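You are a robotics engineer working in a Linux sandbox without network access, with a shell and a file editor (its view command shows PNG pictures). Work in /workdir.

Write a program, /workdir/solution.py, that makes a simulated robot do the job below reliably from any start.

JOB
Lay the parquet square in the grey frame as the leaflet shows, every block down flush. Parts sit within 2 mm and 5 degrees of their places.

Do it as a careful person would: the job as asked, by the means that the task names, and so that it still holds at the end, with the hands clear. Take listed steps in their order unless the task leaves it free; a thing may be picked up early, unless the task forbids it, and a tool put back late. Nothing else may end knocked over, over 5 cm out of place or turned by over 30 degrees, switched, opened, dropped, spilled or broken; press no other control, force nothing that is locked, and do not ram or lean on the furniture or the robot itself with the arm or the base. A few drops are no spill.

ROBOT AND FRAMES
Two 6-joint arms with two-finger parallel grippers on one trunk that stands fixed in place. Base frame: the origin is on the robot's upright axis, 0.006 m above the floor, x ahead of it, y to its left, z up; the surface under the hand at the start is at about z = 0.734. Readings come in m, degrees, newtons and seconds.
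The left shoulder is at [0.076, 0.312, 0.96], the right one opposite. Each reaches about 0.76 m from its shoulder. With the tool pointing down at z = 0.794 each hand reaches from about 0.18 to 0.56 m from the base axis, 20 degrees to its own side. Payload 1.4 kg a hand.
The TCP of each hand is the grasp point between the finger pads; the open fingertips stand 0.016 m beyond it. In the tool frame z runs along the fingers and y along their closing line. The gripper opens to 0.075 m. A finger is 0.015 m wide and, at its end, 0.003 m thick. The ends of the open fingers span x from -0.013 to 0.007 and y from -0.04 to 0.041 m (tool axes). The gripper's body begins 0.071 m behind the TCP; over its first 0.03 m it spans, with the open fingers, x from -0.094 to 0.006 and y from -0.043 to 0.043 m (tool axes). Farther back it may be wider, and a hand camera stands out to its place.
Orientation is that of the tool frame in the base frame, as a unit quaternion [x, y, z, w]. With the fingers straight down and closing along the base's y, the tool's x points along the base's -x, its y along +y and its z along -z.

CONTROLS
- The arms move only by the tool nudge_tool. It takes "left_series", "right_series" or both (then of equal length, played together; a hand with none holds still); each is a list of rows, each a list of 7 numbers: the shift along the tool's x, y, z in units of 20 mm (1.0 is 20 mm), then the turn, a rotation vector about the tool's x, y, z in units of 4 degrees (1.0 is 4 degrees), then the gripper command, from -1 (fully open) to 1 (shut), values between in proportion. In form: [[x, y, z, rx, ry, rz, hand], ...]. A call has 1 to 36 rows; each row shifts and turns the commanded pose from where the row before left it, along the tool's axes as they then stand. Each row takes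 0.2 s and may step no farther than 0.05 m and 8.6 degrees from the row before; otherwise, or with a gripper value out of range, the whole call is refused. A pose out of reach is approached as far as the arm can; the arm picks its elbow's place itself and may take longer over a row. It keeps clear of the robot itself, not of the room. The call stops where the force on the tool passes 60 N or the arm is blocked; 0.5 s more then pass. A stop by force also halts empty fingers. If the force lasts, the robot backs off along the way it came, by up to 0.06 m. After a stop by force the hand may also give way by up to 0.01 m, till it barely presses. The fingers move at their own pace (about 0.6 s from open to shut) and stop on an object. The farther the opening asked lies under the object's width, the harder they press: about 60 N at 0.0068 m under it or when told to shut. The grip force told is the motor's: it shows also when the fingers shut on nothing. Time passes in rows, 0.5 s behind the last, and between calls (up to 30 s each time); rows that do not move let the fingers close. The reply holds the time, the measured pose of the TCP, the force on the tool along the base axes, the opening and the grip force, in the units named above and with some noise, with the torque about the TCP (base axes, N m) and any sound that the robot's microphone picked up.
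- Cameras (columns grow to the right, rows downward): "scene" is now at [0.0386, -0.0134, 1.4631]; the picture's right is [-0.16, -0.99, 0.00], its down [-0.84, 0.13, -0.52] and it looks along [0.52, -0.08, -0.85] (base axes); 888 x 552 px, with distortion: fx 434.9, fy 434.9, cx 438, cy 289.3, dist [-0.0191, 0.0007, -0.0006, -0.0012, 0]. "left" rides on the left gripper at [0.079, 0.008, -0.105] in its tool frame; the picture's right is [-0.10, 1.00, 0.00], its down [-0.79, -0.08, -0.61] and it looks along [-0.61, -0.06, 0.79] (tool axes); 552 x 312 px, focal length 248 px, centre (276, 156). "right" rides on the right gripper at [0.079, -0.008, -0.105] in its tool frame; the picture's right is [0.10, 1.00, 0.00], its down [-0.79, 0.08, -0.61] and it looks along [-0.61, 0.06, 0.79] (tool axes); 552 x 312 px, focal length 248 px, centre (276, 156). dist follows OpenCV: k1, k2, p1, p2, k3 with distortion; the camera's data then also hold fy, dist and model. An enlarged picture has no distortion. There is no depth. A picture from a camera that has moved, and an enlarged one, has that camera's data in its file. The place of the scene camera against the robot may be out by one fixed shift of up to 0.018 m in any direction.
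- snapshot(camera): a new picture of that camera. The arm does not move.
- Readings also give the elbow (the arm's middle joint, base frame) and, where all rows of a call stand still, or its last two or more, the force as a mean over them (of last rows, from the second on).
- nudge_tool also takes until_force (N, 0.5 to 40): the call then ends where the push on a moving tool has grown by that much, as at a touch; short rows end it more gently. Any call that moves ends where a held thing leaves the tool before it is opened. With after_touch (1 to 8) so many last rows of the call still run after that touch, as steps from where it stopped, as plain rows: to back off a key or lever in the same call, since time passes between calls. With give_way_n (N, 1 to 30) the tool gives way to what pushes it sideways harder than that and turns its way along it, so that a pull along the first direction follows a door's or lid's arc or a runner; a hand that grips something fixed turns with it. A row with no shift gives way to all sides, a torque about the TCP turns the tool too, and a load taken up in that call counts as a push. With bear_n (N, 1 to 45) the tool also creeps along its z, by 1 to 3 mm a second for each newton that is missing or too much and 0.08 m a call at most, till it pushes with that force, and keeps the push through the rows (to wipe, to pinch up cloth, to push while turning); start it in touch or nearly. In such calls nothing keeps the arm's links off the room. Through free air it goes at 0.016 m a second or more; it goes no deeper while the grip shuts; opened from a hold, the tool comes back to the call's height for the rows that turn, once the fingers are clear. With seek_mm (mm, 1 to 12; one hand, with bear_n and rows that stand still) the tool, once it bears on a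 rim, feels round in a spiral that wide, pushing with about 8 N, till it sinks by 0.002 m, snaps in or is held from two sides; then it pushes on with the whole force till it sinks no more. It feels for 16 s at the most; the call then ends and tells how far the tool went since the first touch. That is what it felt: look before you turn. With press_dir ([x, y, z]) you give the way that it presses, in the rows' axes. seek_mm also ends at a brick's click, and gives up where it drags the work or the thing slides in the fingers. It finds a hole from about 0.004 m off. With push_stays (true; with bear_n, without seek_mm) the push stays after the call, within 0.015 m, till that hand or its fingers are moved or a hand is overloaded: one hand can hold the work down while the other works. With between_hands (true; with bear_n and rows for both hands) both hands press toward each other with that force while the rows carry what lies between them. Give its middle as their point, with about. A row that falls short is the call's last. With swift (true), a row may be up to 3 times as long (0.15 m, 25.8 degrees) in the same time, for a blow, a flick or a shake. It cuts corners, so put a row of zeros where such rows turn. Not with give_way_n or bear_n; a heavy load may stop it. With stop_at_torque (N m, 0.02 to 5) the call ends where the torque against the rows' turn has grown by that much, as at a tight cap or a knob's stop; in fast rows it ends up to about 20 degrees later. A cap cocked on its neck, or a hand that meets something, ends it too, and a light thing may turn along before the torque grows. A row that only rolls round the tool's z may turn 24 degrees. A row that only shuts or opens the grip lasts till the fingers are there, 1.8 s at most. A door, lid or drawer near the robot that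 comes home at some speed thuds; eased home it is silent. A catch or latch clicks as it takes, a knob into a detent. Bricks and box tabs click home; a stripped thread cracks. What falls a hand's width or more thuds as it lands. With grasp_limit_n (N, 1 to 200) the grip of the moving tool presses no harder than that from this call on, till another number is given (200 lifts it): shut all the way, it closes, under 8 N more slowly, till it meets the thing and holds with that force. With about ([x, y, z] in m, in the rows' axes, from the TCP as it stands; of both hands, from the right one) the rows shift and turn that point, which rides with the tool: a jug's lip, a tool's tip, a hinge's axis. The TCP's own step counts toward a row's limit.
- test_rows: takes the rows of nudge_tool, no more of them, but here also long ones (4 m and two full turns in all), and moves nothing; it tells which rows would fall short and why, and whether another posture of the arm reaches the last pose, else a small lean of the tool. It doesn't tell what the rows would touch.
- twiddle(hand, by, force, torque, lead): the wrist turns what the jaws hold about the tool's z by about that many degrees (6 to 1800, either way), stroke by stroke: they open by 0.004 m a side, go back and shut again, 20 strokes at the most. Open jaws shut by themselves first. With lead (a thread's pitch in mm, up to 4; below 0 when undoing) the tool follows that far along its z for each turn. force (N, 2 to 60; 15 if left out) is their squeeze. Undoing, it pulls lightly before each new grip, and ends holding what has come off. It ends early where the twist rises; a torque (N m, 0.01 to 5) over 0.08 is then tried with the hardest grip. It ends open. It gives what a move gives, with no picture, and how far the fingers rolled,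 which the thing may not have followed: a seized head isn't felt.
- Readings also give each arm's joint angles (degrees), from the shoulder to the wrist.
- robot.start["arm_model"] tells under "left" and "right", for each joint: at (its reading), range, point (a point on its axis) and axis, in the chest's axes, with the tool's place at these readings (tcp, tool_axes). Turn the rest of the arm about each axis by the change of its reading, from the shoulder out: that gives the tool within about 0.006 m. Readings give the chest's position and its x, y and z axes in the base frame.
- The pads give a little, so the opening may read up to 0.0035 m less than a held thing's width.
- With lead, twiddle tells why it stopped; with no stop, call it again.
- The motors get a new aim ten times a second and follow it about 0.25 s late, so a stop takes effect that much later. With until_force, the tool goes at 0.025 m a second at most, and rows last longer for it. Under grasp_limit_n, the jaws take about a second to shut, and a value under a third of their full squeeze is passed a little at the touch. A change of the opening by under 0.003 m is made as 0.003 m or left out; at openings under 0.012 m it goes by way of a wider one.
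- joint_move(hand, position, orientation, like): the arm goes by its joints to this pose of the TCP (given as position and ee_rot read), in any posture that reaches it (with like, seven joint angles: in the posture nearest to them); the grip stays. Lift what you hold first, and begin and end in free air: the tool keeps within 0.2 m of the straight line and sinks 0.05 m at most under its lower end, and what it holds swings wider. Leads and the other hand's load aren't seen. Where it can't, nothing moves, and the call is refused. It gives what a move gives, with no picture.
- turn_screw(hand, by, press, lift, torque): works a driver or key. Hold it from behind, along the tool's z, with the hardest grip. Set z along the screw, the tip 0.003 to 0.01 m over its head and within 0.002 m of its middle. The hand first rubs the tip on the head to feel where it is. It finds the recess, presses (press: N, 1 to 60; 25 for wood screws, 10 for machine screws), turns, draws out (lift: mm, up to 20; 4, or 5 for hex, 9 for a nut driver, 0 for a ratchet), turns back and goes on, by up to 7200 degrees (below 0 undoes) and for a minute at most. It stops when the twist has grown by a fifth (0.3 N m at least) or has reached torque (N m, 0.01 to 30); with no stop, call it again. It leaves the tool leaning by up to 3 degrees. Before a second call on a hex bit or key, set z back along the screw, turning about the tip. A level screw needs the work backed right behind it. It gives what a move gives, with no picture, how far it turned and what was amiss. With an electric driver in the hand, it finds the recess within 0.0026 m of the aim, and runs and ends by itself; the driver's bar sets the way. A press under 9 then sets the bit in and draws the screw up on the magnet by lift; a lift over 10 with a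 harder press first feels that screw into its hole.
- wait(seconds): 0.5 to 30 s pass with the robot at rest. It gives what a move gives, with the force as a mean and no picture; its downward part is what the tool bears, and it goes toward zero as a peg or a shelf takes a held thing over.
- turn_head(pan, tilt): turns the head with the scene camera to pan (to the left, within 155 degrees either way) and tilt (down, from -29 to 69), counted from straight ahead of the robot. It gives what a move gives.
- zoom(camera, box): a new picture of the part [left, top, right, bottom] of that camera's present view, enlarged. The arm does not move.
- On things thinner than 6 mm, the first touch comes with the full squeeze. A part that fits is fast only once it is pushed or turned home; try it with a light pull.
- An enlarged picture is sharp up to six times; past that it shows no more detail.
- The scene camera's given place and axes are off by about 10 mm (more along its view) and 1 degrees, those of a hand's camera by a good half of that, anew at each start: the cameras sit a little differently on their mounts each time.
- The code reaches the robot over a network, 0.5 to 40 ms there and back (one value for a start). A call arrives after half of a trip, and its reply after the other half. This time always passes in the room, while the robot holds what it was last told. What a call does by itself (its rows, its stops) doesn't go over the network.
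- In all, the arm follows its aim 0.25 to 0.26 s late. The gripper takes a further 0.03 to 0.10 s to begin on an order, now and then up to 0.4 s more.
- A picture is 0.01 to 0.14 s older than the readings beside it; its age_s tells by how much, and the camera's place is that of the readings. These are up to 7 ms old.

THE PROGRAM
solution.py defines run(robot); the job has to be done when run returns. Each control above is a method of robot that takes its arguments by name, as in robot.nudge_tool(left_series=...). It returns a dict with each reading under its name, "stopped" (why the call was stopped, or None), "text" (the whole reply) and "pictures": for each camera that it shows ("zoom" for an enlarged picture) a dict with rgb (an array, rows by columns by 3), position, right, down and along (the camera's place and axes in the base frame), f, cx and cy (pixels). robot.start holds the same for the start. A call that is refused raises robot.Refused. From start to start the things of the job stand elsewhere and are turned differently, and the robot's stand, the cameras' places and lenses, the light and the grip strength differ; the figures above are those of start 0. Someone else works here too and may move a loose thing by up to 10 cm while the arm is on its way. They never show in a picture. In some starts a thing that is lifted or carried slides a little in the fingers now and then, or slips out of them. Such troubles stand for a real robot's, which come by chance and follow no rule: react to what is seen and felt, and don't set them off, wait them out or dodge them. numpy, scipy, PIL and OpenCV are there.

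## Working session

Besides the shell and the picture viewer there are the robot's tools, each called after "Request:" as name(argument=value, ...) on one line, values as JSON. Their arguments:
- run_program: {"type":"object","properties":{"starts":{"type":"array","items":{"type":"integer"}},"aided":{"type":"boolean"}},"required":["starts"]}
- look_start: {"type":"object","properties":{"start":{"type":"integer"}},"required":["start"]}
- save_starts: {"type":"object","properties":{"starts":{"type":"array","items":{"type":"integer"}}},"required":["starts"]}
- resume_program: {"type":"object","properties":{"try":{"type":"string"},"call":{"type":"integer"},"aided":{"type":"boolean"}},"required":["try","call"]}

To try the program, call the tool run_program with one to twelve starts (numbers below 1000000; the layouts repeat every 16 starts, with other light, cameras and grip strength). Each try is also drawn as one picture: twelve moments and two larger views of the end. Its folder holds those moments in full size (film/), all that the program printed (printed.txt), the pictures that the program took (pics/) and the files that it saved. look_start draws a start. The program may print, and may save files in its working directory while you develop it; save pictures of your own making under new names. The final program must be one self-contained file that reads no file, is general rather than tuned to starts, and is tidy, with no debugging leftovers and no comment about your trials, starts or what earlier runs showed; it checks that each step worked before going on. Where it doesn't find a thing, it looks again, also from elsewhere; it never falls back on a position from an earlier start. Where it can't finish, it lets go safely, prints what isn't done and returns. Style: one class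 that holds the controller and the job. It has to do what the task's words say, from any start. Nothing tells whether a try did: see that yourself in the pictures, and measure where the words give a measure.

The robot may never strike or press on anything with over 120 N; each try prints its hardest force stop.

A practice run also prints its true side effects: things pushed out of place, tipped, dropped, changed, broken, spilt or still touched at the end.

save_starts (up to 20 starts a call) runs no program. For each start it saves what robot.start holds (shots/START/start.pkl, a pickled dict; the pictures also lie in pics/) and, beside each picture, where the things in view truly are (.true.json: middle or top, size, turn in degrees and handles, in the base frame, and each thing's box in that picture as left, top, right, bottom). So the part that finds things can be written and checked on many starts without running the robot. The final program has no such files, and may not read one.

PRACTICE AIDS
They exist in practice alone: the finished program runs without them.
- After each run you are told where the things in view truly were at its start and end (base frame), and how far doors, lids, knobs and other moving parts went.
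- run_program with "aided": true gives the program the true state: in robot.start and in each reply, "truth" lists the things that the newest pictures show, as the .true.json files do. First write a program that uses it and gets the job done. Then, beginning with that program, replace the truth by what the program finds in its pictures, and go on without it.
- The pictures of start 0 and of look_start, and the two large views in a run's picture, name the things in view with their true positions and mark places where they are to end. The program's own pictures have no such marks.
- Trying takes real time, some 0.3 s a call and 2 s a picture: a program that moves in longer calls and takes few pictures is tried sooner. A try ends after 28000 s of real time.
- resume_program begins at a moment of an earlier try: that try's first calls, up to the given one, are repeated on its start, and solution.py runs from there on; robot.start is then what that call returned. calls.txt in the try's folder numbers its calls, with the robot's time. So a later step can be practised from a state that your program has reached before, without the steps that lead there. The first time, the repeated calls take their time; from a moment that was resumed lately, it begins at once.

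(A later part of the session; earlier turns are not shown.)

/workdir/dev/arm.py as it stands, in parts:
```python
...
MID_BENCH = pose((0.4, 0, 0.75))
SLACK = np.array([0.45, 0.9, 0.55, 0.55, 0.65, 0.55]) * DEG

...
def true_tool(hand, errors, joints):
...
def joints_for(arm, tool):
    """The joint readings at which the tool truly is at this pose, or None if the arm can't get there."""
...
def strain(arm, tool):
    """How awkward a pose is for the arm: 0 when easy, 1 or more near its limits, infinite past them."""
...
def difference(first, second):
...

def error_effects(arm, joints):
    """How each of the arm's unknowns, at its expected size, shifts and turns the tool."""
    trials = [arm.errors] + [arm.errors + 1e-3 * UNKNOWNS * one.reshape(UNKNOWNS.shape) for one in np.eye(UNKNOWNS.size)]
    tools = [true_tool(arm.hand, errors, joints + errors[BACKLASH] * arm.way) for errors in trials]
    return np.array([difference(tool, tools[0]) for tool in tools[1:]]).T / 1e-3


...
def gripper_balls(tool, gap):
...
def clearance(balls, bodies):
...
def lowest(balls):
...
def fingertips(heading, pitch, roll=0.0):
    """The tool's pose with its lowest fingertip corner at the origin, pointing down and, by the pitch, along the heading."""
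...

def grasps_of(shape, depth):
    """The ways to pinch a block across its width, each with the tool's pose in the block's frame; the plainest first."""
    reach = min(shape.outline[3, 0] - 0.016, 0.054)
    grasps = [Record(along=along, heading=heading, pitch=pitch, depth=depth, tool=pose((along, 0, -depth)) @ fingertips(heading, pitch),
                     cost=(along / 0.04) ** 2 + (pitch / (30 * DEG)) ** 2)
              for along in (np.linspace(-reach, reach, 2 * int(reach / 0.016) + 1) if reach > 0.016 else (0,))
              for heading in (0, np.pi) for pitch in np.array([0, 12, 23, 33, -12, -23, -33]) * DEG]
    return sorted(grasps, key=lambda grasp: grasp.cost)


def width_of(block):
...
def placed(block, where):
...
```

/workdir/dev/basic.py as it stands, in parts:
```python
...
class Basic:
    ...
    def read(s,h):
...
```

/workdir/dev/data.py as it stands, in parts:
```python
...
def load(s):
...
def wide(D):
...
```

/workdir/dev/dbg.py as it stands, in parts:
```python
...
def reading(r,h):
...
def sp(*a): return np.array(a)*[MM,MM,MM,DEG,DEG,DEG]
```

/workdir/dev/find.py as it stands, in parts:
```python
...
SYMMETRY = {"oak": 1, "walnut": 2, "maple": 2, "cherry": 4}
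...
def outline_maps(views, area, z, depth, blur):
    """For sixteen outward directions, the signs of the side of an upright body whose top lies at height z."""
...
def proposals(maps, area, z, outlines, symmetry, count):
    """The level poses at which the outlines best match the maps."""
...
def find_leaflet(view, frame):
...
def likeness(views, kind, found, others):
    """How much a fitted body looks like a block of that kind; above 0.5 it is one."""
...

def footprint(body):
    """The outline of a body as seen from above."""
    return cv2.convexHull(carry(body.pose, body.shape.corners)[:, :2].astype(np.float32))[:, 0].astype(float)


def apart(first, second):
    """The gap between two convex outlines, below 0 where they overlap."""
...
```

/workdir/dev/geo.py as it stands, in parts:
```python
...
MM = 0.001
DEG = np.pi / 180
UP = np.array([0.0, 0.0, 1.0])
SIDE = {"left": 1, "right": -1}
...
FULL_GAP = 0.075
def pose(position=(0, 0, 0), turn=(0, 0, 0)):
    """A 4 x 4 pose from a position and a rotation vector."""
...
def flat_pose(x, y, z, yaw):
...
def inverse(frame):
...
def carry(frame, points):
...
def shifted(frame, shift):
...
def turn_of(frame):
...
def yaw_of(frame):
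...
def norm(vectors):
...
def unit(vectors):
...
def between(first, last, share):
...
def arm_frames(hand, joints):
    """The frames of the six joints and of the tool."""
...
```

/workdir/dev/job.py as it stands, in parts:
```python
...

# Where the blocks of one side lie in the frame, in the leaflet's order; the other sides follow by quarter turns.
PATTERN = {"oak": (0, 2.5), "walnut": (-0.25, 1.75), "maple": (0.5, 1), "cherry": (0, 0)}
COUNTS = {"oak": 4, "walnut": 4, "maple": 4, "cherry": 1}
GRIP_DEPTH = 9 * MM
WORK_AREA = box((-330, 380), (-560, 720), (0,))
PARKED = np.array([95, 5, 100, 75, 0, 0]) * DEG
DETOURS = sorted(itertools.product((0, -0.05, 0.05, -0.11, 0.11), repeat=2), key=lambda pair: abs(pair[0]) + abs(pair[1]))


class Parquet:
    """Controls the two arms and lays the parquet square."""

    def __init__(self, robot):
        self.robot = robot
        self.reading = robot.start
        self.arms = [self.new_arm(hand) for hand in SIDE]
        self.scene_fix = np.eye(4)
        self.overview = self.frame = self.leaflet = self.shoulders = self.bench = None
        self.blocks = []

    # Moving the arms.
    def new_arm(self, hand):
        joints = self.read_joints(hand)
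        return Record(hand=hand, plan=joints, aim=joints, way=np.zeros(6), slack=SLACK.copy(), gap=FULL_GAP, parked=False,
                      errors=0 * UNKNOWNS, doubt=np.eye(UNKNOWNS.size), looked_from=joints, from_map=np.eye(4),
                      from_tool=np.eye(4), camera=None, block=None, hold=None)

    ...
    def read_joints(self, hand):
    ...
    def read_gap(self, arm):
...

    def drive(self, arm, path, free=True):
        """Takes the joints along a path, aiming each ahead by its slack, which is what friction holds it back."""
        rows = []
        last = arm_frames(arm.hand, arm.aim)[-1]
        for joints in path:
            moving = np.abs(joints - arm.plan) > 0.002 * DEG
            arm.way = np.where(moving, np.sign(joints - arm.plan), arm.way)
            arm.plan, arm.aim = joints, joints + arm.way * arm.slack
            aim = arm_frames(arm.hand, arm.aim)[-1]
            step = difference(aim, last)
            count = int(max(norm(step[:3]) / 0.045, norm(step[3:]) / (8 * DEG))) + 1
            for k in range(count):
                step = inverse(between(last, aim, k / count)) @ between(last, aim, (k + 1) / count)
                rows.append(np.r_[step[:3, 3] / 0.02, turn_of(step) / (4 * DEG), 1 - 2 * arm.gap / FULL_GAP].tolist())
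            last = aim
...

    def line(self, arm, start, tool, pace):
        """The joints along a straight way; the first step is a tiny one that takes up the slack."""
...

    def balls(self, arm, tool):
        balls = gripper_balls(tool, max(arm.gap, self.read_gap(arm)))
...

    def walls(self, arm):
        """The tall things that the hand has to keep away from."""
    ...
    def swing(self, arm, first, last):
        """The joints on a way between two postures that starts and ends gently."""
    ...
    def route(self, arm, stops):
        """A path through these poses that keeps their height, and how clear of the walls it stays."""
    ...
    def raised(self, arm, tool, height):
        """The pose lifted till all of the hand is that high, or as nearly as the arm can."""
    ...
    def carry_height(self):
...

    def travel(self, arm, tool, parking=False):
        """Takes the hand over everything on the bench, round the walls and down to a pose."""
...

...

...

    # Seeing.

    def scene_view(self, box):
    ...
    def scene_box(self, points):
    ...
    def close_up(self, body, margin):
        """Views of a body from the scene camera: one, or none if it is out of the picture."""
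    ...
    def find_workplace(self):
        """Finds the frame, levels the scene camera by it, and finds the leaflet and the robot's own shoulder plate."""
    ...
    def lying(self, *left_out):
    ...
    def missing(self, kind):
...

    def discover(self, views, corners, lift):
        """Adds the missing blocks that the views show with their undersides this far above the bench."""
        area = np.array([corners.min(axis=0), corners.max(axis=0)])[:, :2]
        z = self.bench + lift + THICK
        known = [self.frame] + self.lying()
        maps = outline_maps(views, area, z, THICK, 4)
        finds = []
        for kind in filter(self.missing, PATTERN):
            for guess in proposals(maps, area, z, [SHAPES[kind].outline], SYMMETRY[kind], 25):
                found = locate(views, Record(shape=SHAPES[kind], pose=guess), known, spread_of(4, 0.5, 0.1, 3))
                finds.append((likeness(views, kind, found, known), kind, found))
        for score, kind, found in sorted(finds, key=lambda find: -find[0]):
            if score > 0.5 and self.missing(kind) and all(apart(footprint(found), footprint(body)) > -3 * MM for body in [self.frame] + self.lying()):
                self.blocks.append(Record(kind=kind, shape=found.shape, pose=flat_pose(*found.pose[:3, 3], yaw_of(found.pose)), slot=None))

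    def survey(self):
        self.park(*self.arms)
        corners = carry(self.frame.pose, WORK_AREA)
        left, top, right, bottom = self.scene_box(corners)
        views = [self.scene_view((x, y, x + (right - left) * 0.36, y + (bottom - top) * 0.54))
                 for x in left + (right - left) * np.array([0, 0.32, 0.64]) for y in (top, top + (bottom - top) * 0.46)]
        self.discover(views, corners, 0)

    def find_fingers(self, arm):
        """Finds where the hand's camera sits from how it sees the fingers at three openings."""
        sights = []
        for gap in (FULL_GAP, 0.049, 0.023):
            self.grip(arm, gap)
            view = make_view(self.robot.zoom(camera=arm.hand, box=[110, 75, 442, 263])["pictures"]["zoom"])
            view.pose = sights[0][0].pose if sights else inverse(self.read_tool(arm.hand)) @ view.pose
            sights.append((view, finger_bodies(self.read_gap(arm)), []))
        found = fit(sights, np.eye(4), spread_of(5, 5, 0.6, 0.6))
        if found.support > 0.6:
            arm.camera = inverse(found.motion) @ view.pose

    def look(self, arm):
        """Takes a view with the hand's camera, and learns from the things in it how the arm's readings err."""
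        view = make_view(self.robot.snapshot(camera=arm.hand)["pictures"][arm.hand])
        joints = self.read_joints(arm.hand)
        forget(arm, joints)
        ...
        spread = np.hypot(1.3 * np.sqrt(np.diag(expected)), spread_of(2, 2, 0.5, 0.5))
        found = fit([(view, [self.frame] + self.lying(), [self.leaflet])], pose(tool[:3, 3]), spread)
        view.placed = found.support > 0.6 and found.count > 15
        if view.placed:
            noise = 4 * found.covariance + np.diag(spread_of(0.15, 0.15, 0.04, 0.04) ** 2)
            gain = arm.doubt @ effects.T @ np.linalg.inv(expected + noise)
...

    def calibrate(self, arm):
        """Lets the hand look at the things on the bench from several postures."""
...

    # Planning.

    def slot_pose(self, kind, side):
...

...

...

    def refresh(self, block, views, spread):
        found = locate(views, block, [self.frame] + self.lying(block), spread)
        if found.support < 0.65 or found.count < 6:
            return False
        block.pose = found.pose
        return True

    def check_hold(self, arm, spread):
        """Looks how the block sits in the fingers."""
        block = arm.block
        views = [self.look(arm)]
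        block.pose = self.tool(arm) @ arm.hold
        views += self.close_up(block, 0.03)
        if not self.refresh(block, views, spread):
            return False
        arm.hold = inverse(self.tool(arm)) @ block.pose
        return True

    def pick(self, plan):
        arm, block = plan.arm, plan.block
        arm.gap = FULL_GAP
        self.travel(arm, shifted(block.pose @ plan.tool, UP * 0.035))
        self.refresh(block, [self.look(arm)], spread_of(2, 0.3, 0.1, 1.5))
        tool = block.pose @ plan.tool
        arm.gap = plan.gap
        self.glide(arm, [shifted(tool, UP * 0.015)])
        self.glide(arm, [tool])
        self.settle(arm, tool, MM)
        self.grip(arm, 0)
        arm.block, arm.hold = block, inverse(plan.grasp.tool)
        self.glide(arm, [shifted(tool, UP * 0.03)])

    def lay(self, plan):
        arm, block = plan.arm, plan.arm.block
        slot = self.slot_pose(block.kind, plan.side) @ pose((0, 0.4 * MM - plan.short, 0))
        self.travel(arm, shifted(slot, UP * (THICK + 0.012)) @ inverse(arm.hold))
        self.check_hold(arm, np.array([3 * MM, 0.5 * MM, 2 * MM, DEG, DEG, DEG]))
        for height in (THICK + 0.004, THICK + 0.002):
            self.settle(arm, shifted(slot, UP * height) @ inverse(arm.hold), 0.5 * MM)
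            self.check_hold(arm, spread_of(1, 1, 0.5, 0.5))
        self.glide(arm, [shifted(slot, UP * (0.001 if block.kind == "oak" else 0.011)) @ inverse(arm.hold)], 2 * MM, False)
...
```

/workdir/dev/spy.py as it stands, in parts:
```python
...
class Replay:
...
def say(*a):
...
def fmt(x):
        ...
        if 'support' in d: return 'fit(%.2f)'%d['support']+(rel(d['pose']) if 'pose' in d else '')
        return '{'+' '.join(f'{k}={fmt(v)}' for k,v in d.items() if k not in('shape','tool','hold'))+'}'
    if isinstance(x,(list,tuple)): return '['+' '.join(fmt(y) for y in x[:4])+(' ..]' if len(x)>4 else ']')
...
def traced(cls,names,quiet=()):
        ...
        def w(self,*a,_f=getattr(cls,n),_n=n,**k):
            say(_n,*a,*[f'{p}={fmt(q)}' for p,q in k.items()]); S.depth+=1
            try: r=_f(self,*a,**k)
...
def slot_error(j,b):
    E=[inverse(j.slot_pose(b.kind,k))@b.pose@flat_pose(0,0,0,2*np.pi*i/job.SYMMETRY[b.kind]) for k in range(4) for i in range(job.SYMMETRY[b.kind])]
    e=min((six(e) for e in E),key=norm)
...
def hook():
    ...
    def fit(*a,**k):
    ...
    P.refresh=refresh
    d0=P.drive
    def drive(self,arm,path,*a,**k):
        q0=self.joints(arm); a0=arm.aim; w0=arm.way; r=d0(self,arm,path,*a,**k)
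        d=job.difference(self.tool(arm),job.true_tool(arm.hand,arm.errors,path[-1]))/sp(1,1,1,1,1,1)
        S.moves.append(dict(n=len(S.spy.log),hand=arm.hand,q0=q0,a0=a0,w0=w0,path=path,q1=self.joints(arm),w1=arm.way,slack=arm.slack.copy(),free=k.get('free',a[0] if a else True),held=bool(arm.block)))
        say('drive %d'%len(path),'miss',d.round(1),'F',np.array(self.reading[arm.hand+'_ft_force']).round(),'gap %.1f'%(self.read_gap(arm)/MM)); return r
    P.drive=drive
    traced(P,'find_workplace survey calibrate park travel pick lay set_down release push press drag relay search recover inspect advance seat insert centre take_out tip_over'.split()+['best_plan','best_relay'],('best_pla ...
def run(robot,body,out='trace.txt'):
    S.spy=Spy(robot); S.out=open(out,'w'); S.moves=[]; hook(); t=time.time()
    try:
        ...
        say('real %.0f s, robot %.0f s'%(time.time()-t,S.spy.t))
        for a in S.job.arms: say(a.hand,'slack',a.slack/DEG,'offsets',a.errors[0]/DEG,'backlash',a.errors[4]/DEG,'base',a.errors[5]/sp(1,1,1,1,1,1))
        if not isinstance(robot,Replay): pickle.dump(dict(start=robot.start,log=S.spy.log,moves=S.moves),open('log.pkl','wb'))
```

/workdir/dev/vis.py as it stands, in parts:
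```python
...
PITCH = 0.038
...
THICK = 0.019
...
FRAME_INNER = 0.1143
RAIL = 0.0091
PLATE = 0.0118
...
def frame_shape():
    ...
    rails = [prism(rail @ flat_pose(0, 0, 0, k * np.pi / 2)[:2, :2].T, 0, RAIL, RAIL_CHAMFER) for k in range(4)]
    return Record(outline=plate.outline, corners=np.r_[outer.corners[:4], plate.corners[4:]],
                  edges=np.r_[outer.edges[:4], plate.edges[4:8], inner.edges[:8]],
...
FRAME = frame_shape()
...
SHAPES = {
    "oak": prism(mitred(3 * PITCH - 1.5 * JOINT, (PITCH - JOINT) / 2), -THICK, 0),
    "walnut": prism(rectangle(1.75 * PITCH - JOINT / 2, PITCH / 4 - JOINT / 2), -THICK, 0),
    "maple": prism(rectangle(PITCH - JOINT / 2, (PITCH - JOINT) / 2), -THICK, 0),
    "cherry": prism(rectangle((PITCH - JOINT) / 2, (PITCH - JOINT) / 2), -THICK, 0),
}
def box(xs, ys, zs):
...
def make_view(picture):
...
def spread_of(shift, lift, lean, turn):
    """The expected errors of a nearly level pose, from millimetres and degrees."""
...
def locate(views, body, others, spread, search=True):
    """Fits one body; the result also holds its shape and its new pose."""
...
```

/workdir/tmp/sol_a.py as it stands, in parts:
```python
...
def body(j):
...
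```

```bash
cd /workdir
cp dev/job.py tmp/job_v1.py && python3 - <<'E'
import re
s=open('/workdir/dev/job.py').read()
def cut(s,a,b,new):
    i=s.index(a); j=s.index(b,i) if b else len(s)
    return s[:i]+new+s[j:]
s=cut(s,'# Where the blocks','class Parquet','''# Where the blocks of one side lie in the frame, in the leaflet's order; the other sides follow by quarter turns.
PATTERN = {"oak": (0, 2.5), "walnut": (-0.25, 1.75), "maple": (0.5, 1), "cherry": (0, 0)}
COUNTS = {"oak": 4, "walnut": 4, "maple": 4, "cherry": 1}
# The directions in which a block butts against the ring around it.
BUTTS = {"oak": (0, 1, 0), "walnut": (-1, 1, 0), "maple": (1, 1, 0), "cherry": (0, 0, 0)}
GRIP_DEPTH = 9 * MM
DESCENT = 24 * MM
RUN_UP = np.array([0.8, 0.5, 0.5, 1.5, 1.5, 2]) * DEG
WORK_AREA = box((-330, 380), (-560, 720), (0,))
PARKED = np.array([95, 5, 100, 75, 0, 0]) * DEG
DETOURS = sorted(itertools.product((0, -0.05, 0.05, -0.11, 0.11), repeat=2), key=lambda pair: abs(pair[0]) + abs(pair[1]))
MOST_STEPS = 90


''')
s=s.replace('''self.shoulders = self.bench = None
        self.blocks = []
''','''self.shoulders = self.bench = self.ground = None
        self.blocks = []
        self.random = np.random.default_rng(0)
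''')
s=s.replace("way=np.zeros(6), slack=SLACK.copy(), gap","way=np.zeros(6), gap")
s=cut(s,'    def drive(','    def balls(','''    def drive(self, arm, path):
        """Takes the joints along a path, aiming each ahead by its slack, which is what friction holds it back."""
        if any(joints is None for joints in path):
            return False
        rows = []
        for joints in path:
            last = arm_frames(arm.hand, arm.aim)[-1]
            arm.way = np.where(np.abs(joints - arm.plan) > 0.002 * DEG, np.sign(joints - arm.plan), arm.way)
            arm.plan, arm.aim = joints, joints + arm.way * SLACK
            rows += rows_between(last, arm_frames(arm.hand, arm.aim)[-1], arm.gap)
        for first in range(0, len(rows), 36):
            self.reading = self.robot.nudge_tool(**{arm.hand + "_series": rows[first:first + 36]})
            if self.lost_block(arm) or self.reading["stopped"] or "out of reach" in self.reading["text"]:
                arm.plan = arm.aim = self.read_joints(arm.hand)
                return False
        return True

    def lost_block(self, arm):
        if arm.block and self.read_gap(arm) < THICK / 2:
            arm.block.pose, arm.block.doubted = self.tool(arm) @ arm.hold, True
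            arm.block = None
            return True
        return False

    def planned_tool(self, arm):
        return true_tool(arm.hand, arm.errors, arm.plan)

    def glide(self, arm, tools, pace=6 * MM):
        """Moves the tool along straight lines through these poses."""
        starts = [self.planned_tool(arm)] + tools
        return self.drive(arm, [joints for start, tool in zip(starts, tools) for joints in line(arm, start, tool, pace)])

    def descend(self, arm, tool, lead=None, deeper=0):
        """Comes straight down to a pose. Each joint gets a run-up, so that friction stops it alike every time.

        What it misses by in free air is made up for the next time. Going deeper, the hand may touch something.
        """
        top, end = (joints_for(arm, shifted(tool, UP * height)) for height in (DESCENT, 0))
        if top is None or end is None:
            return False
        back = top - np.where(end < top - 0.01 * DEG, -1, 1) * RUN_UP
        path = (lead or [(arm.plan + top) / 2, top]) + [back, back, (back + top) / 2, *np.linspace(top, end, 7)]
        if deeper:
            return self.drive(arm, path + line(arm, tool, shifted(tool, -UP * deeper), 4 * MM))
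        if not self.drive(arm, path):
            return False
        miss = (self.joints(arm) - arm.plan) * (1 if lead else 0.7)
        arm.plan, arm.aim = arm.plan + miss, arm.aim + miss
        return True

''')
s=cut(s,'    def travel(','    # Seeing.','''    def crossing(self, arm, tool, high):
        """A path over everything on the bench, round the walls and down to a pose; empty if there is none."""
        start = self.planned_tool(arm)
        first, last = (self.raised(arm, end, self.carry_height() + (0.08 if high else 0)) for end in (start, tool))
        best, best_room = None, -np.inf
        for out, back in DETOURS:
            stops = [first] + [shifted(end, (by, 0, 0)) for end, by in ((first, out), (last, back)) if by] + [last]
            path, room = self.route(arm, stops)
            if room > best_room + 2 * MM:
                best, best_room = path, room
            if room > 0.02:
                break
        if best_room < 0:
            return []
        return [joints for joints in line(arm, start, first, 0.01) + best + line(arm, last, tool, 0.012) if joints is not None]

    def travel(self, arm, tool):
        if not self.park(*(other for other in self.arms if other is not arm)):
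            return False
        path = self.crossing(arm, shifted(tool, UP * DESCENT), arm.parked)
        if path:
            arm.parked = False
        return bool(path) and self.descend(arm, tool, path)

    def park(self, *arms):
        """Swings the arms out to their sides, where the scene camera sees past them."""
        for arm in arms * 2:
            if not arm.parked:
                joints = PARKED * (SIDE[arm.hand], 1, 1, 1, 1, 1)
                path = self.frame and self.crossing(arm, true_tool(arm.hand, arm.errors, joints), True)
                arm.parked = self.drive(arm, path or self.swing(arm, arm.plan, joints))
        return all(arm.parked for arm in arms)

    def grip(self, arm, gap):
        arm.gap = gap
        return self.drive(arm, [arm.plan] * 2)

''')
s=cut(s,'    def discover(','    def find_fingers(','''    def discover(self, views, corners, lift):
        """Adds the missing blocks that the views show with their undersides this far above the bench."""
        area = np.array([corners.min(axis=0), corners.max(axis=0)])[:, :2]
        z = self.bench + lift + THICK
        known = [self.frame] + self.lying()
        maps = outline_maps(views, area, z, THICK, 4)
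        finds = []
        for kind in filter(self.missing, PATTERN):
            for guess in proposals(maps, area, z, [SHAPES[kind].outline], SYMMETRY[kind], 25):
                found = locate(views, Record(shape=SHAPES[kind], pose=guess), known, spread_of(4, 0.5, 0.1, 3))
                finds.append((likeness(views, kind, found, known), kind, found))
        for score, kind, found in sorted(finds, key=lambda find: -find[0]):
            if score > 0.5 and self.missing(kind) and not any(overlap(found, body) for body in [self.frame] + self.lying()):
                self.add_block(kind, found.pose)

    def add_block(self, kind, where):
        block = Record(kind=kind, shape=SHAPES[kind], pose=where, goal=None, doubted=False, mends=0)
        for slot, turn in itertools.product(self.slots(kind), symmetries(kind)):
            if norm(offsets(placed(block, where @ turn), slot)).max() < 4 * MM:
                block.pose, block.goal = where @ turn, slot
        self.blocks.append(block)

    def survey(self):
        """Checks the blocks that are in doubt, and searches the bench for those that are missing."""
        self.park(*self.arms)
        for block in self.lying():
            if block.doubted and not self.refresh(block, self.close_up(block, 0.03), spread_of(4, 0.2, 0.1, 3)):
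                self.blocks = self.lying(block)
        if not any(map(self.missing, PATTERN)):
            return
        corners = carry(self.frame.pose, WORK_AREA)
        left, top, right, bottom = self.scene_box(corners)
        views = [self.scene_view((x, y, x + (right - left) * 0.36, y + (bottom - top) * 0.54))
                 for x in left + (right - left) * np.array([0, 0.32, 0.64]) for y in (top, top + (bottom - top) * 0.46)]
        self.discover(views, corners, 0)
        if any(map(self.missing, PATTERN)):
            self.discover(views, carry(self.frame.pose, FRAME.corners), PLATE)

''')
s=cut(s,"        found = fit([(view, [self.frame] + self.lying(), [self.leaflet])]","            noise = 4",'''        marks = [self.frame] + [block for block in self.lying() if not block.doubted]
        found = fit([(view, marks, [self.leaflet] + [block for block in self.lying() if block.doubted])], pose(tool[:3, 3]), spread)
        view.placed = found.support > 0.55 and found.count > 15
        if view.placed:
            owner = np.searchsorted(np.cumsum([len(mark.shape.edges) for mark in marks]), found.edge, "right")
            for k, block in enumerate(marks[1:], 1):
                block.doubted = np.sum(owner == k) > 7 and found.borne[owner == k].mean() < 0.4
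''')
s=cut(s,'    # Planning.',None,'''    def refresh(self, block, views, spread):
        """Fits a block anew; one that has come to lie flat on the bench or in the frame is taken as level."""
        others = [self.frame] + self.lying(block)
        found = locate(views, block, others, spread)
        block.doubted = found.support < 0.65 or found.count < 6
        if block.doubted:
            return False
        if all(block is not arm.block for arm in self.arms):
            for floor in (self.bench, self.bench + PLATE):
                level = flat_pose(*found.pose[:2, 3], floor + THICK, yaw_of(found.pose))
                if np.abs(offsets(found, level)).max() < 2 * MM:
                    found = locate(views, placed(block, level), others, spread_of(1, 0.2, 0.05, 1), False)
        block.pose = found.pose
        return True

    def check_hold(self, arm, spread):
        """Looks how the block sits in the fingers."""
        block = arm.block
        views = [self.look(arm)]
        block.pose = self.tool(arm) @ arm.hold
        views += self.close_up(block, 0.03)
        if not (self.refresh(block, views, spread) or self.refresh(block, views, spread_of(6, 5, 5, 2))):
            return False
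        arm.hold = inverse(self.tool(arm)) @ block.pose
        return True

    def inspect(self, arm, block, spread):
        """Looks at a block from the hand and from the head, and at the laid blocks that touch it."""
        block.doubted = True
        views = [self.look(arm)] + self.close_up(block, 0.04)
        if not self.refresh(block, views, spread):
            return False
        for other in self.laid(block):
            if apart(footprint(block), footprint(other)) < 3 * MM:
                self.refresh(other, views, spread_of(0.5, 0.1, 0.05, 0.3))
        return True

    # Planning.

    def slots(self, kind):
        return [self.frame.pose @ flat_pose(0, 0, THICK, side * np.pi / 2) @ pose((*np.multiply(PATTERN[kind], PITCH), 0))
                for side in range(COUNTS[kind])]

    def laid(self, *left_out):
        return [block for block in self.lying(*left_out) if block.goal is not None]

    def loose(self):
        return [block for block in self.lying() if block.goal is None]

    def outlines(self, blocks):
        """The outlines of these blocks and of the frame's rails, seen from above."""
        return [footprint(body) for body in [Record(shape=rail, pose=self.frame.pose) for rail in FRAME.rails] + blocks]

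    def pose_cost(self, arm, tool):
        """How awkward it is to come down to a pose."""
        cost = strain(arm, tool)
        if cost == np.inf or clearance(gripper_balls(tool, 0.05), self.walls(arm)) < 0.015:
            return np.inf
        return max(cost, strain(arm, shifted(tool, UP * 0.045)))

    def room(self, tool, gap, bodies):
        balls = gripper_balls(tool, gap)
        near = [body for body in bodies if norm(body.pose[:3, 3] - tool[:3, 3]) < 0.35]
        return min(clearance(balls, near), 3 * (lowest(balls) - self.bench))

    def take(self, arm, block, where, grasp):
        """The plan to have the fingers round a block that lies at this pose, with the best opening for it."""
        tool = where @ grasp.tool
        plan = Record(arm=arm, block=block, pose=where, grasp=grasp, cost=self.pose_cost(arm, tool))
        if plan.cost < np.inf:
            others = [self.frame] + self.lying(block)
            room, plan.gap = max((min(play, self.room(tool, width_of(block) + 2 * play, others)), width_of(block) + 2 * play)
                                 for play in (2 * MM, 4 * MM, 7 * MM))
            plan.cost += 6 * MM / room - 0.85 if room > MM else np.inf
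        return plan

    def takes(self, arm, block, where, grasp):
        return [self.take(arm, block, where @ turn, grasp) for turn in symmetries(block.kind)]

    def picks(self, block, where, grasps):
        """All the ways to pick up a block that lies at this pose, easiest first."""
        plans = [plan for arm in self.arms for grasp in grasps for plan in self.takes(arm, block, where, grasp)]
        for plan in plans:
            plan.cost += plan.grasp.cost
        return ranked(plans)

    def lays(self, kind, slot):
        """The ways to put a block into a slot, easiest first; one that is out of reach is set down short of it."""
        block = Record(shape=SHAPES[kind])
        others = [footprint(other) for other in self.laid()]
        shorts = [0] + list(itertools.takewhile(
            lambda short: all(apart(footprint(placed(block, slot @ pose((0, -short - 0.02, 0)))), other) > -2 * MM for other in others),
            np.arange(0.012, 0.13, 0.012)))
        above = slot @ pose(UP * (3 * MM if kind == "oak" else GRIP_DEPTH + 3 * MM))
        plans = []
        for arm, grasp in itertools.product(self.arms, grasps_of(block.shape, GRIP_DEPTH)):
            cost, short = min((self.pose_cost(arm, slot @ pose((0, -short, 0)) @ grasp.tool) + (short and 2.5 + short * 15), short) for short in shorts)
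            if cost < np.inf and self.room(above @ pose((0, -short, 0)) @ grasp.tool, width_of(block) + 0.01, self.laid()) > MM:
                plans.append(Record(arm=arm, grasp=grasp, slot=slot, short=short, cost=1.5 * (cost + grasp.cost)))
        return ranked(plans)

    def best_pair(self, block, where, lays, least=np.inf):
        """The easiest way to pick up a block from this pose and lay it with the same grasp."""
        best = Record(cost=least, pick=None)
        for lay in itertools.takewhile(lambda lay: lay.cost < best.cost, lays):
            for pick in self.takes(lay.arm, block, where, lay.grasp):
                if pick.cost + lay.cost < best.cost:
                    best = Record(cost=pick.cost + lay.cost, pick=pick, lay=lay)
        return best

    def is_free(self, outline, others, room):
        inside = all(cv2.pointPolygonTest(self.ground, tuple(corner), True) > -0.02 for corner in outline)
        return inside and all(apart(outline, other) > room for other in others)

    def free_spots(self, block, in_frame):
        """Poses at which a block would lie clear of everything else, within the area that the things took up at first."""
        others = self.outlines(self.lying(block) + [self.leaflet] + ([] if in_frame else [self.frame]))
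        spots = []
        for x, y, yaw in self.random.uniform((*self.ground.min(axis=0), -np.pi), (*self.ground.max(axis=0), np.pi), (8000, 3)):
            on_plate = np.abs(carry(inverse(self.frame.pose), (x, y, 0))[:2]).max() < FRAME_INNER
            spot = flat_pose(x, y, self.bench + PLATE * on_plate + THICK, yaw)
            if len(spots) < 400 and self.is_free(footprint(placed(block, spot)), others, 0.01):
                spots.append(spot)
        return spots

    def best_relay(self, block, lays):
        """The easiest way to set a block down where it can be taken for one of these lays, or without any, out of the way."""
        picks = varied(self.picks(block, block.pose, grasps_of(block.shape, GRIP_DEPTH)))
        lays = varied(lays)
        best = Record(cost=np.inf, pick=None)
        for spot in self.free_spots(block, bool(lays)) if picks else []:
            onward = self.best_pair(block, spot, lays, best.cost).cost if lays else 20 * norm(spot[:2, 3] - self.frame.pose[:2, 3] + (0.1, 0))
            for pick in itertools.takewhile(lambda pick: pick.cost + onward < best.cost, picks):
                put = self.take(pick.arm, block, spot, pick.grasp)
                if pick.cost + put.cost + onward < best.cost:
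                    best = Record(cost=pick.cost + put.cost + onward, pick=pick, put=put)
        return best

    def pokes(self, block, point, stroke):
        """The ways to move a point of a block by a stroke with the shut fingertips, easiest first."""
        others = [self.frame] + self.lying(block)
        way = unit(stroke)
        plans = []
        for arm, slant in itertools.product(self.arms, SLANTS):
            tool = shifted(slant, carry(block.pose, point))
            if strain(arm, tool) < np.inf:
                back = next((back for back in np.arange(30) * MM if clearance(gripper_balls(shifted(tool, -way * back), 0), [block]) > 0), 0.03)
                start, end = shifted(tool, -way * (back + 5 * MM)), shifted(tool, stroke - way * back)
                cost = max(self.pose_cost(arm, start), self.pose_cost(arm, end)) + 200 * back + 3 * (1 + tool[2, 2])
                if cost < np.inf:
                    room = min(self.room(between(start, end, share), 0, others) for share in (0, 0.5, 1))
                    plans.append(Record(arm=arm, block=block, start=start, end=end, stroke=stroke,
                                        cost=cost + 6 * MM / room if room > MM else np.inf))
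        return ranked(plans)

    def pushes(self, block, way, distance):
        """The ways to slide a block along one of its own axes, easiest first."""
        half = np.array([block.shape.outline[[0, 3], 0].mean(), width_of(block) / 2, 0])
        for aside in (0, -0.5, 0.5):
            plans = self.pokes(block, half * (aside * (way == 0) - way) - UP * GRIP_DEPTH, block.pose[:3, :3] @ way * distance)
            if plans:
                return plans
        return []

    def best_shove(self, block):
        """The easiest way to slide a block that is too far away or hemmed in to where it can be picked up."""
        others = self.outlines(self.lying(block) + [self.leaflet])
        plans = []
        for way, distance in itertools.product(np.r_[np.eye(3)[:2], -np.eye(3)[:2]], (0.025, 0.05, 0.09)):
            goal = block.pose @ pose(way * distance)
            if all(apart(swept(block, goal), other) > -MM for other in others) and self.is_free(goal[None, :2, 3], [], 0):
                for pick in self.picks(block, goal, grasps_of(block.shape, GRIP_DEPTH))[:1]:
                    for plan in self.pushes(block, way, distance)[:1]:
                        plan.cost += pick.cost
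                        plans.append(plan)
        return next(iter(ranked(plans)), None)

    def entry(self, block, target):
        """The pose near a target at which a block goes in best between its neighbours as they lie."""
        others = [other for other in self.outlines(self.laid()) if apart(footprint(placed(block, target)), other) < 6 * MM]
        length = block.shape.outline[0, 0]

        def at(step):
            return target @ flat_pose(step[0] * MM, step[1] * MM, 0, step[2] * MM / length)

        def cost(step):
            gaps = np.array([apart(footprint(placed(block, at(step))), other) for other in others]) / MM
            return np.sum((step - 0.5 * np.array(BUTTS[block.kind])) ** 2) + 4 * np.sum(np.minimum(gaps - 0.3, 0) ** 2)

        return at(optimize.minimize(cost, np.zeros(3), method="Powell", tol=0.01).x)

    # Handling blocks.

    def pick(self, plan):
        arm, block = plan.arm, plan.block
        block.pose, arm.gap = plan.pose, FULL_GAP
        if not self.travel(arm, shifted(block.pose @ plan.grasp.tool, UP * 0.022)):
            return False
        if not self.refresh(block, [self.look(arm)], spread_of(2, 0.3, 0.1, 1.5)):
            return False
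        tool, arm.gap = block.pose @ plan.grasp.tool, plan.gap
        if not self.descend(arm, shifted(tool, UP * MM), deeper=MM) or difference(self.tool(arm), tool)[2] > 4 * MM:
            return False
        if not self.grip(arm, 0) or abs(self.read_gap(arm) + MM - width_of(block)) > 3 * MM:
            block.doubted = True
            self.grip(arm, plan.gap)
            return False
        arm.block, arm.hold, block.goal = block, inverse(plan.grasp.tool), None
        return True

    def release(self, arm, where, gap):
        """Lets the block go, rises and looks where it has come to lie."""
        block, arm.block = arm.block, None
        block.pose, block.doubted = where, True
        self.grip(arm, gap)
        return self.step_back(arm, block, 0 * UP, spread_of(2, 2, 2, 1.5))

    def step_back(self, arm, block, back, spread):
        tool = shifted(self.planned_tool(arm), back)
        return self.glide(arm, [tool, shifted(tool, UP * 0.035)], 8 * MM) and self.grip(arm, FULL_GAP) and self.inspect(arm, block, spread)

    def hover(self, arm, where, height):
        """Carries the held block to above a pose and looks how it sits in the fingers."""
        return self.travel(arm, shifted(where, UP * height) @ inverse(arm.hold)) and self.check_hold(arm, np.array([3, 0.7, 2, 20, 30, 20]) * MM)

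    def put(self, plan):
        arm = plan.arm
        return (self.hover(arm, plan.pose, DESCENT) and self.descend(arm, shifted(plan.pose, UP * 0.012) @ inverse(arm.hold), deeper=0.012)
                and self.release(arm, plan.pose, plan.gap))

    def lay(self, plan):
        """Lowers the held block between its neighbours as far as the fingers allow, and lets it slide home."""
        arm, block = plan.arm, plan.arm.block
        entry = self.entry(block, plan.slot @ pose((0, -plan.short, 0)))
        rim = self.frame.pose[2, 3] + (RAIL if block.kind == "oak" else THICK)
        if not self.hover(arm, entry, THICK + 8 * MM):
            return False
        for _ in range(4):
            if not (self.descend(arm, shifted(entry, UP * (THICK + 5 * MM)) @ inverse(arm.hold)) and self.check_hold(arm, spread_of(1, 1, 0.7, 0.5))):
                return False
            seated = entry @ inverse(arm.hold)
            height = np.clip(rim + 2.5 * MM - lowest(gripper_balls(seated, width_of(block))), MM, THICK - 4 * MM)
            if not (self.descend(arm, shifted(seated, UP * (THICK - 3 * MM)), deeper=THICK - 3 * MM - height) and self.check_hold(arm, spread_of(1, 2, 2, 0.5))):
                return False
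            if self.frame.pose[2, 3] + offsets(block, entry)[:, 2].max() < rim - 2.5 * MM:
                block.goal, block.mends = plan.slot, 0
                return self.release(arm, entry, width_of(block) + 0.012)
        return False

    def put_away(self, arm):
        """Sets the held block down on the nearest free spot."""
        block = arm.block
        for _ in range(3):
            grasp = Record(tool=inverse(arm.hold))
            plans = [self.take(arm, block, spot, grasp) for spot in self.free_spots(block, False)]
            for plan in plans:
                plan.cost += 10 * norm(difference(plan.pose, self.tool(arm))[:3])
            for plan in ranked(plans)[:1]:
                self.put(plan)
            if not arm.block:
                return
        tool = self.tool(arm)
        room = min(clearance(self.balls(arm, tool), [self.frame] + self.lying()), lowest(self.balls(arm, tool)) - self.bench)
        self.glide(arm, [shifted(tool, -UP * room)])
        if arm.block:
            self.release(arm, self.tool(arm) @ arm.hold, width_of(block) + 0.012)

    def poke(self, plan):
        arm, block, way = plan.arm, plan.block, unit(plan.stroke)
        before, arm.gap = block.pose, FULL_GAP
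        if not (self.travel(arm, shifted(plan.start, UP * 0.022)) and self.inspect(arm, block, spread_of(2, 2, 2, 1.5))):
            return False
        if norm(offsets(block, before)).max() > 3 * MM:
            return False
        arm.gap = 0
        if not self.descend(arm, shifted(plan.start, UP * MM), deeper=MM):
            return False
        block.pose, block.doubted = shifted(block.pose, plan.stroke), True
        return (self.glide(arm, [shifted(plan.end, way * 4 * MM)], 5 * MM)
                and self.step_back(arm, block, -way * 9 * MM, spread_of(2, 2, 2, 1.5) + norm(plan.stroke) * spread_of(60, 0, 0, 60)))

    # The job.

    def mend(self, block):
        """Presses or pushes a laid block home if it needs it; tells whether there was anything to do."""
        miss = offsets(block, block.goal)
        inward = (-miss * BUTTS[block.kind]).max(axis=0)
        placed_well = is_home(block)
        if placed_well and (inward.max() < MM or block.mends > 2):
            return False
        plans = []
        if miss[:, 2].max() < 2 * MM and inward.max() > MM:
            plans = self.pushes(block, np.eye(3)[inward.argmax()] * BUTTS[block.kind], inward.max())
        elif norm(miss[:, :2]).max() < 4 * MM:
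            high = block.shape.corners[:4][miss[:, 2] >= miss[:, 2].mean()].mean(axis=0)
            plans = self.pokes(block, 0.4 * high, -UP * max(miss[:, 2].mean(), MM))
        block.mends += 1
        if plans and block.mends < 7:
            self.poke(plans[0])
        elif not placed_well:
            block.goal = None
        return True

    def relay(self, block, lays):
        plan = self.best_relay(block, lays)
        if plan.pick:
            if self.pick(plan.pick):
                self.put(plan.put)
            return True
        plan = self.best_shove(block)
        if plan:
            self.poke(plan)
        return bool(plan)

    def fill(self, kind, slots):
        """Works toward filling the slot that is hardest to reach; tells whether it found a way."""
        lays = sorted(filter(None, (self.lays(kind, slot) for slot in slots)), key=lambda lays: -lays[0].cost)
        blocks = [block for block in self.loose() if block.kind == kind]
        if not lays or not blocks:
            return False
        pairs = [[self.best_pair(block, block.pose, ways) for block in blocks] for ways in lays]
        costs = np.array([[min(pair.cost, 40 - k) for pair in row] for k, row in enumerate(pairs)])
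        chosen = optimize.linear_sum_assignment(costs[:len(blocks)])[1][0]
        pair = pairs[0][chosen]
        if not pair.pick:
            return any(self.relay(block, lays[0]) for block in blocks[chosen:] + blocks[:chosen])
        needed = swept(placed(blocks[chosen], pair.lay.slot), pair.lay.slot @ pose((0, -pair.lay.short - 0.015, 0)))
        for other in self.loose():
            if other is not blocks[chosen] and apart(footprint(other), needed) < 0.012:
                return self.relay(other, [])
        if self.pick(pair.pick):
            self.lay(pair.lay)
        return True

    def advance(self):
        """Takes the next step; tells whether there was one."""
        for arm in self.arms:
            if arm.block:
                self.put_away(arm)
        if any(block.doubted for block in self.blocks):
            self.survey()
        for kind in PATTERN:
            if any(self.mend(block) for block in self.laid() if block.kind == kind):
                return True
            slots = [slot for slot in self.slots(kind) if not any(np.allclose(block.goal, slot) for block in self.laid())]
            if slots:
                return self.fill(kind, slots)
        return False

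    def work(self):
        self.park(*self.arms)
        if not self.find_workplace():
            return
        self.survey()
        self.ground = hull(np.concatenate([footprint(body) for body in [self.frame] + self.blocks])).astype(np.float32)
        if not all(self.calibrate(arm) for arm in self.arms):
            return
        idle = 0
        for _ in range(MOST_STEPS):
            idle = 0 if self.advance() else idle + 1
            if idle == (2 if self.unfinished() == {} else 4):
                return
            for block in self.blocks if idle else []:
                block.doubted = True

    def unfinished(self):
        counts = {kind: COUNTS[kind] - sum(block.kind == kind and is_home(block) for block in self.laid()) for kind in PATTERN}
        return {kind: count for kind, count in counts.items() if count}

    def run(self):
        try:
            self.work()
            for arm in self.arms:
                if arm.block:
                    self.put_away(arm)
            self.park(*self.arms)
        except self.robot.Refused as refusal:
            print("The robot refused:", refusal)
        left = ", ".join(f"{count} {kind}" for kind, count in self.unfinished().items())
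        print(f"Not done; still to be laid: {left}." if left else "The parquet square is laid.")


def run(robot):
    Parquet(robot).run()
''')
open('/workdir/dev/job.py','w').write(s)

s=open('/workdir/dev/arm.py').read()
s=s.replace("SLACK = np.array([0.45, 0.9, 0.55, 0.55, 0.65, 0.55])","SLACK = np.array([0.4, 0.85, 0.45, 0.45, 0.5, 0.4])")
s=s.replace('''def error_effects(''','''def line(arm, start, end, pace):
    """The joints along a straight way of the tool."""
    step = difference(end, start)
    count = int(max(norm(step[:3]), 0.2 * norm(step[3:])) / pace) + 1
    return [joints_for(arm, between(start, end, (k + 1) / count)) for k in range(count)]


def rows_between(first, last, gap):
    """The rows of nudge_tool that lead from one commanded pose to another."""
    step = difference(last, first)
    count = int(max(norm(step[:3]) / 0.045, norm(step[3:]) / (8 * DEG))) + 1
    steps = [inverse(between(first, last, k / count)) @ between(first, last, (k + 1) / count) for k in range(count)]
    return [np.r_[step[:3, 3] / 0.02, turn_of(step) / (4 * DEG), 1 - 2 * gap / FULL_GAP].tolist() for step in steps]


def error_effects(''')
s=s.replace('''def grasps_of(''','''SLANTS = [fingertips(*np.multiply(angles, DEG)) for angles in itertools.product(range(-150, 151, 25), (0, 18, 33), (0, -20, 20, -38, 38, -52, 52))]


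def grasps_of(''')
s+='''

def offsets(block, goal):
    """How far the corners of a block's top are from where a pose would have them, in that pose's axes."""
    return carry(inverse(goal) @ block.pose, block.shape.corners[:4]) - block.shape.corners[:4]


def is_home(block):
    miss = offsets(block, block.goal)
    return norm(miss.mean(axis=0)[:2]) < 1.9 * MM and miss[:, 2].max() < 2 * MM and abs(yaw_of(inverse(block.goal) @ block.pose)) < 4.5 * DEG


def swept(block, goal):
    """The outline of the area that a block covers on its way to a pose."""
    return hull(np.r_[footprint(block), footprint(placed(block, goal))])


def overlap(block, body):
    core = block.shape.corners.mean(axis=0)
    points = np.concatenate([np.linspace(core, corner - 4 * MM * np.sign(corner - core), 8) for corner in block.shape.corners])
    return clearance(np.c_[carry(block.pose, points), np.zeros(len(points))], [body]) < -MM


def ranked(plans):
    return sorted((plan for plan in plans if plan.cost < np.inf), key=lambda plan: plan.cost)


def varied(plans):
    """The easiest few of ranked plans that differ in more than where along the block they grip."""
    kinds = {}
    for plan in plans:
        kinds.setdefault((plan.arm.hand, plan.grasp.heading, plan.grasp.pitch), plan)
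    return list(kinds.values())[:14]
'''
open('/workdir/dev/arm.py','w').write(s)

s=open('/workdir/dev/find.py').read()
s=s.replace('''def footprint(body):
    """The outline of a body as seen from above."""
    return cv2.convexHull(carry(body.pose, body.shape.corners)[:, :2].astype(np.float32))[:, 0].astype(float)
''','''def symmetries(kind):
    return [flat_pose(0, 0, 0, 2 * np.pi * k / SYMMETRY[kind]) for k in range(SYMMETRY[kind])]


def hull(points):
    return cv2.convexHull(points[:, :2].astype(np.float32))[:, 0].astype(float)


def footprint(body):
    """The outline of a body as seen from above."""
    return hull(carry(body.pose, body.shape.corners))
''')
open('/workdir/dev/find.py','w').write(s)
s=open('/workdir/dev/vis.py').read()
s=s.replace("return Record(outline=plate.outline, corners=","return Record(outline=plate.outline, rails=rails, corners=")
open('/workdir/dev/vis.py','w').write(s)

s=open('/workdir/dev/spy.py').read()
s=s.replace("inverse(j.slot_pose(b.kind,k))@b.pose@flat_pose(0,0,0,2*np.pi*i/job.SYMMETRY[b.kind]) for k in range(4) for i in range(job.SYMMETRY[b.kind])]","inverse(k)@b.pose@t for k in j.slots(b.kind) for t in job.symmetries(b.kind)]")
i=s.index("    d0=P.drive"); j=s.index("def run(")
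s=s[:i]+'''    d0=P.drive
    def drive(self,arm,path,*a,**k):
        r=d0(self,arm,path,*a,**k)
        if any(q is None for q in path): say('drive UNREACHABLE'); return r
        d=job.difference(self.tool(arm),job.true_tool(arm.hand,arm.errors,path[-1]))/sp(1,1,1,1,1,1)
        say('drive %d'%len(path),'miss',d.round(1),'F',np.array(self.reading[arm.hand+'_ft_force']).round(),'gap %.1f'%(self.read_gap(arm)/MM),'' if r else 'FAILED'); return r
    P.drive=drive
    traced(P,'find_workplace survey calibrate travel pick lay put put_away release poke relay search add_block'.split())
'''+s[j:]
s=s.replace("say(a.hand,'slack',a.slack/DEG,","say(a.hand,").replace("k not in('shape','tool','hold')","k not in('shape','tool','hold','depth','end')")
s=s.replace("say(_n,*a,*[","say(_n,*[x for x in a if not isinstance(x,list)],*[")
open('/workdir/dev/spy.py','w').write(s)
E
cat > dev/kin.py <<'E'
"""Kinematic dry run of the planner on the true layouts (no physics, no vision)."""
import sys,time; sys.path.insert(0,'/workdir/dev')
from job import *
import pickle,data
F=pickle.load(open('/workdir/tmp/frames.pkl','rb')); A=pickle.load(open('/workdir/tmp/align.pkl','rb'))
if __name__=='__main__':
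    print(type(A),A[0] if 0 in A else A); D=data.load(0); print(D['truth'][:2]); print(len(D['truth']))
E
python3 dev/kin.py; sed -n 1,40p tmp/k2.py
```

```text
<class 'dict'> [[ 0.99999749 -0.00224257  0.         -0.01238026]
 [ 0.00224257  0.99999749  0.         -0.00334606]
 [ 0.          0.          1.          0.01225801]
 [ 0.          0.          0.          1.        ]]
[{'name': 'oak border', 'centre': [0.346, -0.052, 0.744], 'size': [0.227, 0.038, 0.019], 'yaw': 79.0, 'tilt': 0, 'foot_top_z': [0.734, 0.753]}, {'name': 'oak border', 'centre': [0.467, -0.265, 0.744], 'size': [0.227, 0.038, 0.019], 'yaw': 4.0, 'tilt': 0, 'foot_top_z': [0.734, 0.753]}]
13
import sys,time; sys.path.insert(0,'dev')
from dbg import *
from find import *
from data import *
FR=pickle.load(open('tmp/frames.pkl','rb')); AL=pickle.load(open('tmp/align.pkl','rb')); out=[]; ims=[]
for s in range(16):
    D=load(s); vs=[make_view(p) for p in D['tiles']]; w=make_view(wide(D)); t=time.time()
    F=FR[s]; G=flat_pose(*F[:3,3],yaw_of(F))
    for v in vs+[w]: v.pose=G@inverse(F)@v.pose
    frame=Record(shape=FRAME,pose=G); z=G[2,3]-PLATE+THICK
    lf=find_leaflet(w,frame); sh_=locate([w],SHOULDERS,[],spread_of(10,10,.1,1))
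    for v in vs:
        for b in (lf,sh_): hide(v,carry(b.pose,b.shape.corners[:4]),3)
        hide(v,carry(G,FRAME.corners[:4]*.97),0)
    area=np.array([[.12,G[1,3]-.6],[.85,G[1,3]+.75]])
    maps=outline_maps(vs,area,z,THICK,4); C=[]
    for k,sh in SHAPES.items():
        for n,P in enumerate(proposals(maps,area,z,[sh.outline],SYMMETRY[k],25)):
            r=locate(vs,Record(shape=sh,pose=P),[frame],spread_of(4,.5,.1,3))
            if r.support>.4:
                C.append(Record(s=s,kind=k,n=n,pose=r.pose,shape=sh,rel=inverse(G)@r.pose,support=r.support,count=r.count,edge=r.edge,borne=r.borne,contrast=r.contrast,inner=face_colours(vs,r,[],-.005),outer=face_colours(vs,r,[],.018)))
    tr=[t_ for t_ in D['truth'] if t_['name'].split()[0] in SHAPES]; A=AL[s]; pr=[]
    for t_ in tr:
        c=[c for c in C if c.kind==t_['name'].split()[0] and norm((A@c.pose)[:2,3]-t_['centre'][:2])<.003]
        if c: pr.append((max(c,key=lambda c:c.support-.003*c.n),t_))
        else: print('miss',t_)
    for c in C: c.best=any(c is d for d,_ in pr); c.over=any(cv2.intersectConvexConvex(*[(carry(b.pose,b.shape.corners[:4])[:,:2]/MM).astype(np.float32) for b in (c,d)])[0]>50 for d,_ in pr)
    print(s,len(pr),'leaf %.2f'%lf.support,six(inverse(G)@lf.pose)[:2].round(),'sh %.2f'%sh_.support,'minsup %.2f'%min(c.support for c,_ in pr),'rank',[max([c.n for c,_ in pr if c.kind==k],default=-1) for k in SHAPES],'false',[round(float(max([c.support for c in C if c.kind==k and not c.over],default=0)),2) for k in SHAPES],round(time.time()-t,1))
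    out+=C; ims.append(draw(w,[lf,sh_]+[c for c in C if not c.over and c.support>.65],scale=.5))
pickle.dump(out,open('tmp/cands2.pkl','wb')); sheet(ims,4)
```

```bash
cd /workdir && cat > dev/kin.py <<'E'
"""Kinematic dry run of the planner on the true layouts (no physics, no vision)."""
import sys,time,os; sys.path.insert(0,'/workdir/dev')
from job import *
import pickle,data
def layouts():
    p='/workdir/tmp/layouts.pkl'
    if os.path.exists(p): return pickle.load(open(p,'rb'))
    F=pickle.load(open('/workdir/tmp/frames.pkl','rb')); A=pickle.load(open('/workdir/tmp/align.pkl','rb')); L={}
    for s in range(16):
        D=data.load(s); w=make_view(data.wide(D)); G=flat_pose(*F[s][:3,3],yaw_of(F[s])); w.pose=G@inverse(F[s])@w.pose
        lf=find_leaflet(w,Record(shape=FRAME,pose=G))
        L[s]=dict(frame=A[s]@G,leaflet=A[s]@lf.pose,blocks=[(t['name'].split()[0],t['centre'],t['yaw']) for t in D['truth'] if t['name'].split()[0] in SHAPES])
        for f in __import__('glob').glob(f'/workdir/runs/00[57]_start{s}/log.pkl'): pass
    pickle.dump(L,open(p,'wb')); return L
class Dry(Parquet):
    def __init__(s,L,seed):
        s.q={h:PARKED*(SIDE[h],1,1,1,1,1) for h in SIDE}
        super().__init__(Record(start=None,Refused=KeyError)); r=np.random.default_rng(seed); s.out=[]
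        X=pose((*r.normal(size=2)*.005*(seed>0),r.uniform(-.01,.01)*(seed>0)))
        s.frame=Record(shape=FRAME,pose=X@L['frame']); s.leaflet=Record(shape=LEAFLET,pose=X@L['leaflet']); s.bench=s.frame.pose[2,3]-PLATE
        for k,c,y in L['blocks']: s.add_block(k,flat_pose(*(X[:2,3]+c[:2]),s.bench+THICK,y*DEG))
        for a in s.arms: a.errors[0]=r.normal(size=6)*2*DEG*(seed>0); a.parked=True
    def read_joints(s,h): return s.q[h]
    def read_gap(s,a): return width_of(s.now) if a.gap==0 and s.now else a.gap
    now=None
    def drive(s,a,path):
        if any(q is None for q in path): s.out.append('UNREACH'); return False
        a.plan=s.q[a.hand]=path[-1]; return True
    def find_workplace(s): return True
    def survey(s):
        for b in s.blocks: b.doubted=False
    def search(s): pass
    def find_fingers(s,a): a.camera=1
    def look(s,a): return Record(placed=True)
    def close_up(s,*a): return []
    def refresh(s,b,*a): b.doubted=False; return True
    def pick(s,p):
        s.now=p.block; r=super().pick(p); s.out.append('%s%s%.0f%s'%(p.block.kind[0].upper(),p.arm.hand[0],p.cost,'' if r else '!')); return r
    def lay(s,p): r=super().lay(p); s.out[-1]+='>%.0f%s%s'%(p.cost,'s%d'%(p.short/MM) if p.short else '','' if r else '!'); return r
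    def put(s,p): r=super().put(p); s.out[-1]+='>put%.0f%s'%(p.cost,'' if r else '!'); return r
    def poke(s,p): s.now=None; r=super().poke(p); s.out.append('poke%s%.0f/%d%s'%(p.block.kind[0],p.cost,norm(p.stroke)/MM,'' if r else '!')); return r
if __name__=='__main__':
    L=layouts(); seed=int(sys.argv[1])
    for k in map(int,sys.argv[2:]):
        t=time.time(); j=Dry(L[k],seed*(k+1)); n=len(j.blocks); j.work(); print(k,n,j.unfinished(),'%.0fs'%(time.time()-t),' '.join(j.out[:30]),flush=True)
E
timeout 550 python3 dev/kin.py 0 0 1 14
```

```text
0 13 {} 5s Or0>7s72 pokeo2/71 Or0>2 Or0>1 Or0>0 Wl0>8s84 pokew2/83 Wl2>1 Wl0>6 Wl0>1 Ml0>2 Ml0>9s36 pokem2/35 Ml0>2 Ml0>2 Cl0>2
1 13 {'walnut': np.int64(1), 'maple': 4, 'cherry': 1} 11s Or0>3 Or0>0 Or0>0 Or0>0 Wl2>put0 Wr0>0 Wl0>5 pokew5/90 Wl2>put0 Wr0>0
14 13 {} 7s Or0>3 Or0>1 Or0>0 Or1>put0 Or0>0 Wl0>1 Wl0>3 Wl0>0 Wl0>0 Ml0>0 Mr0>1 Mr0>0 Ml0>2 Cl0>1
```

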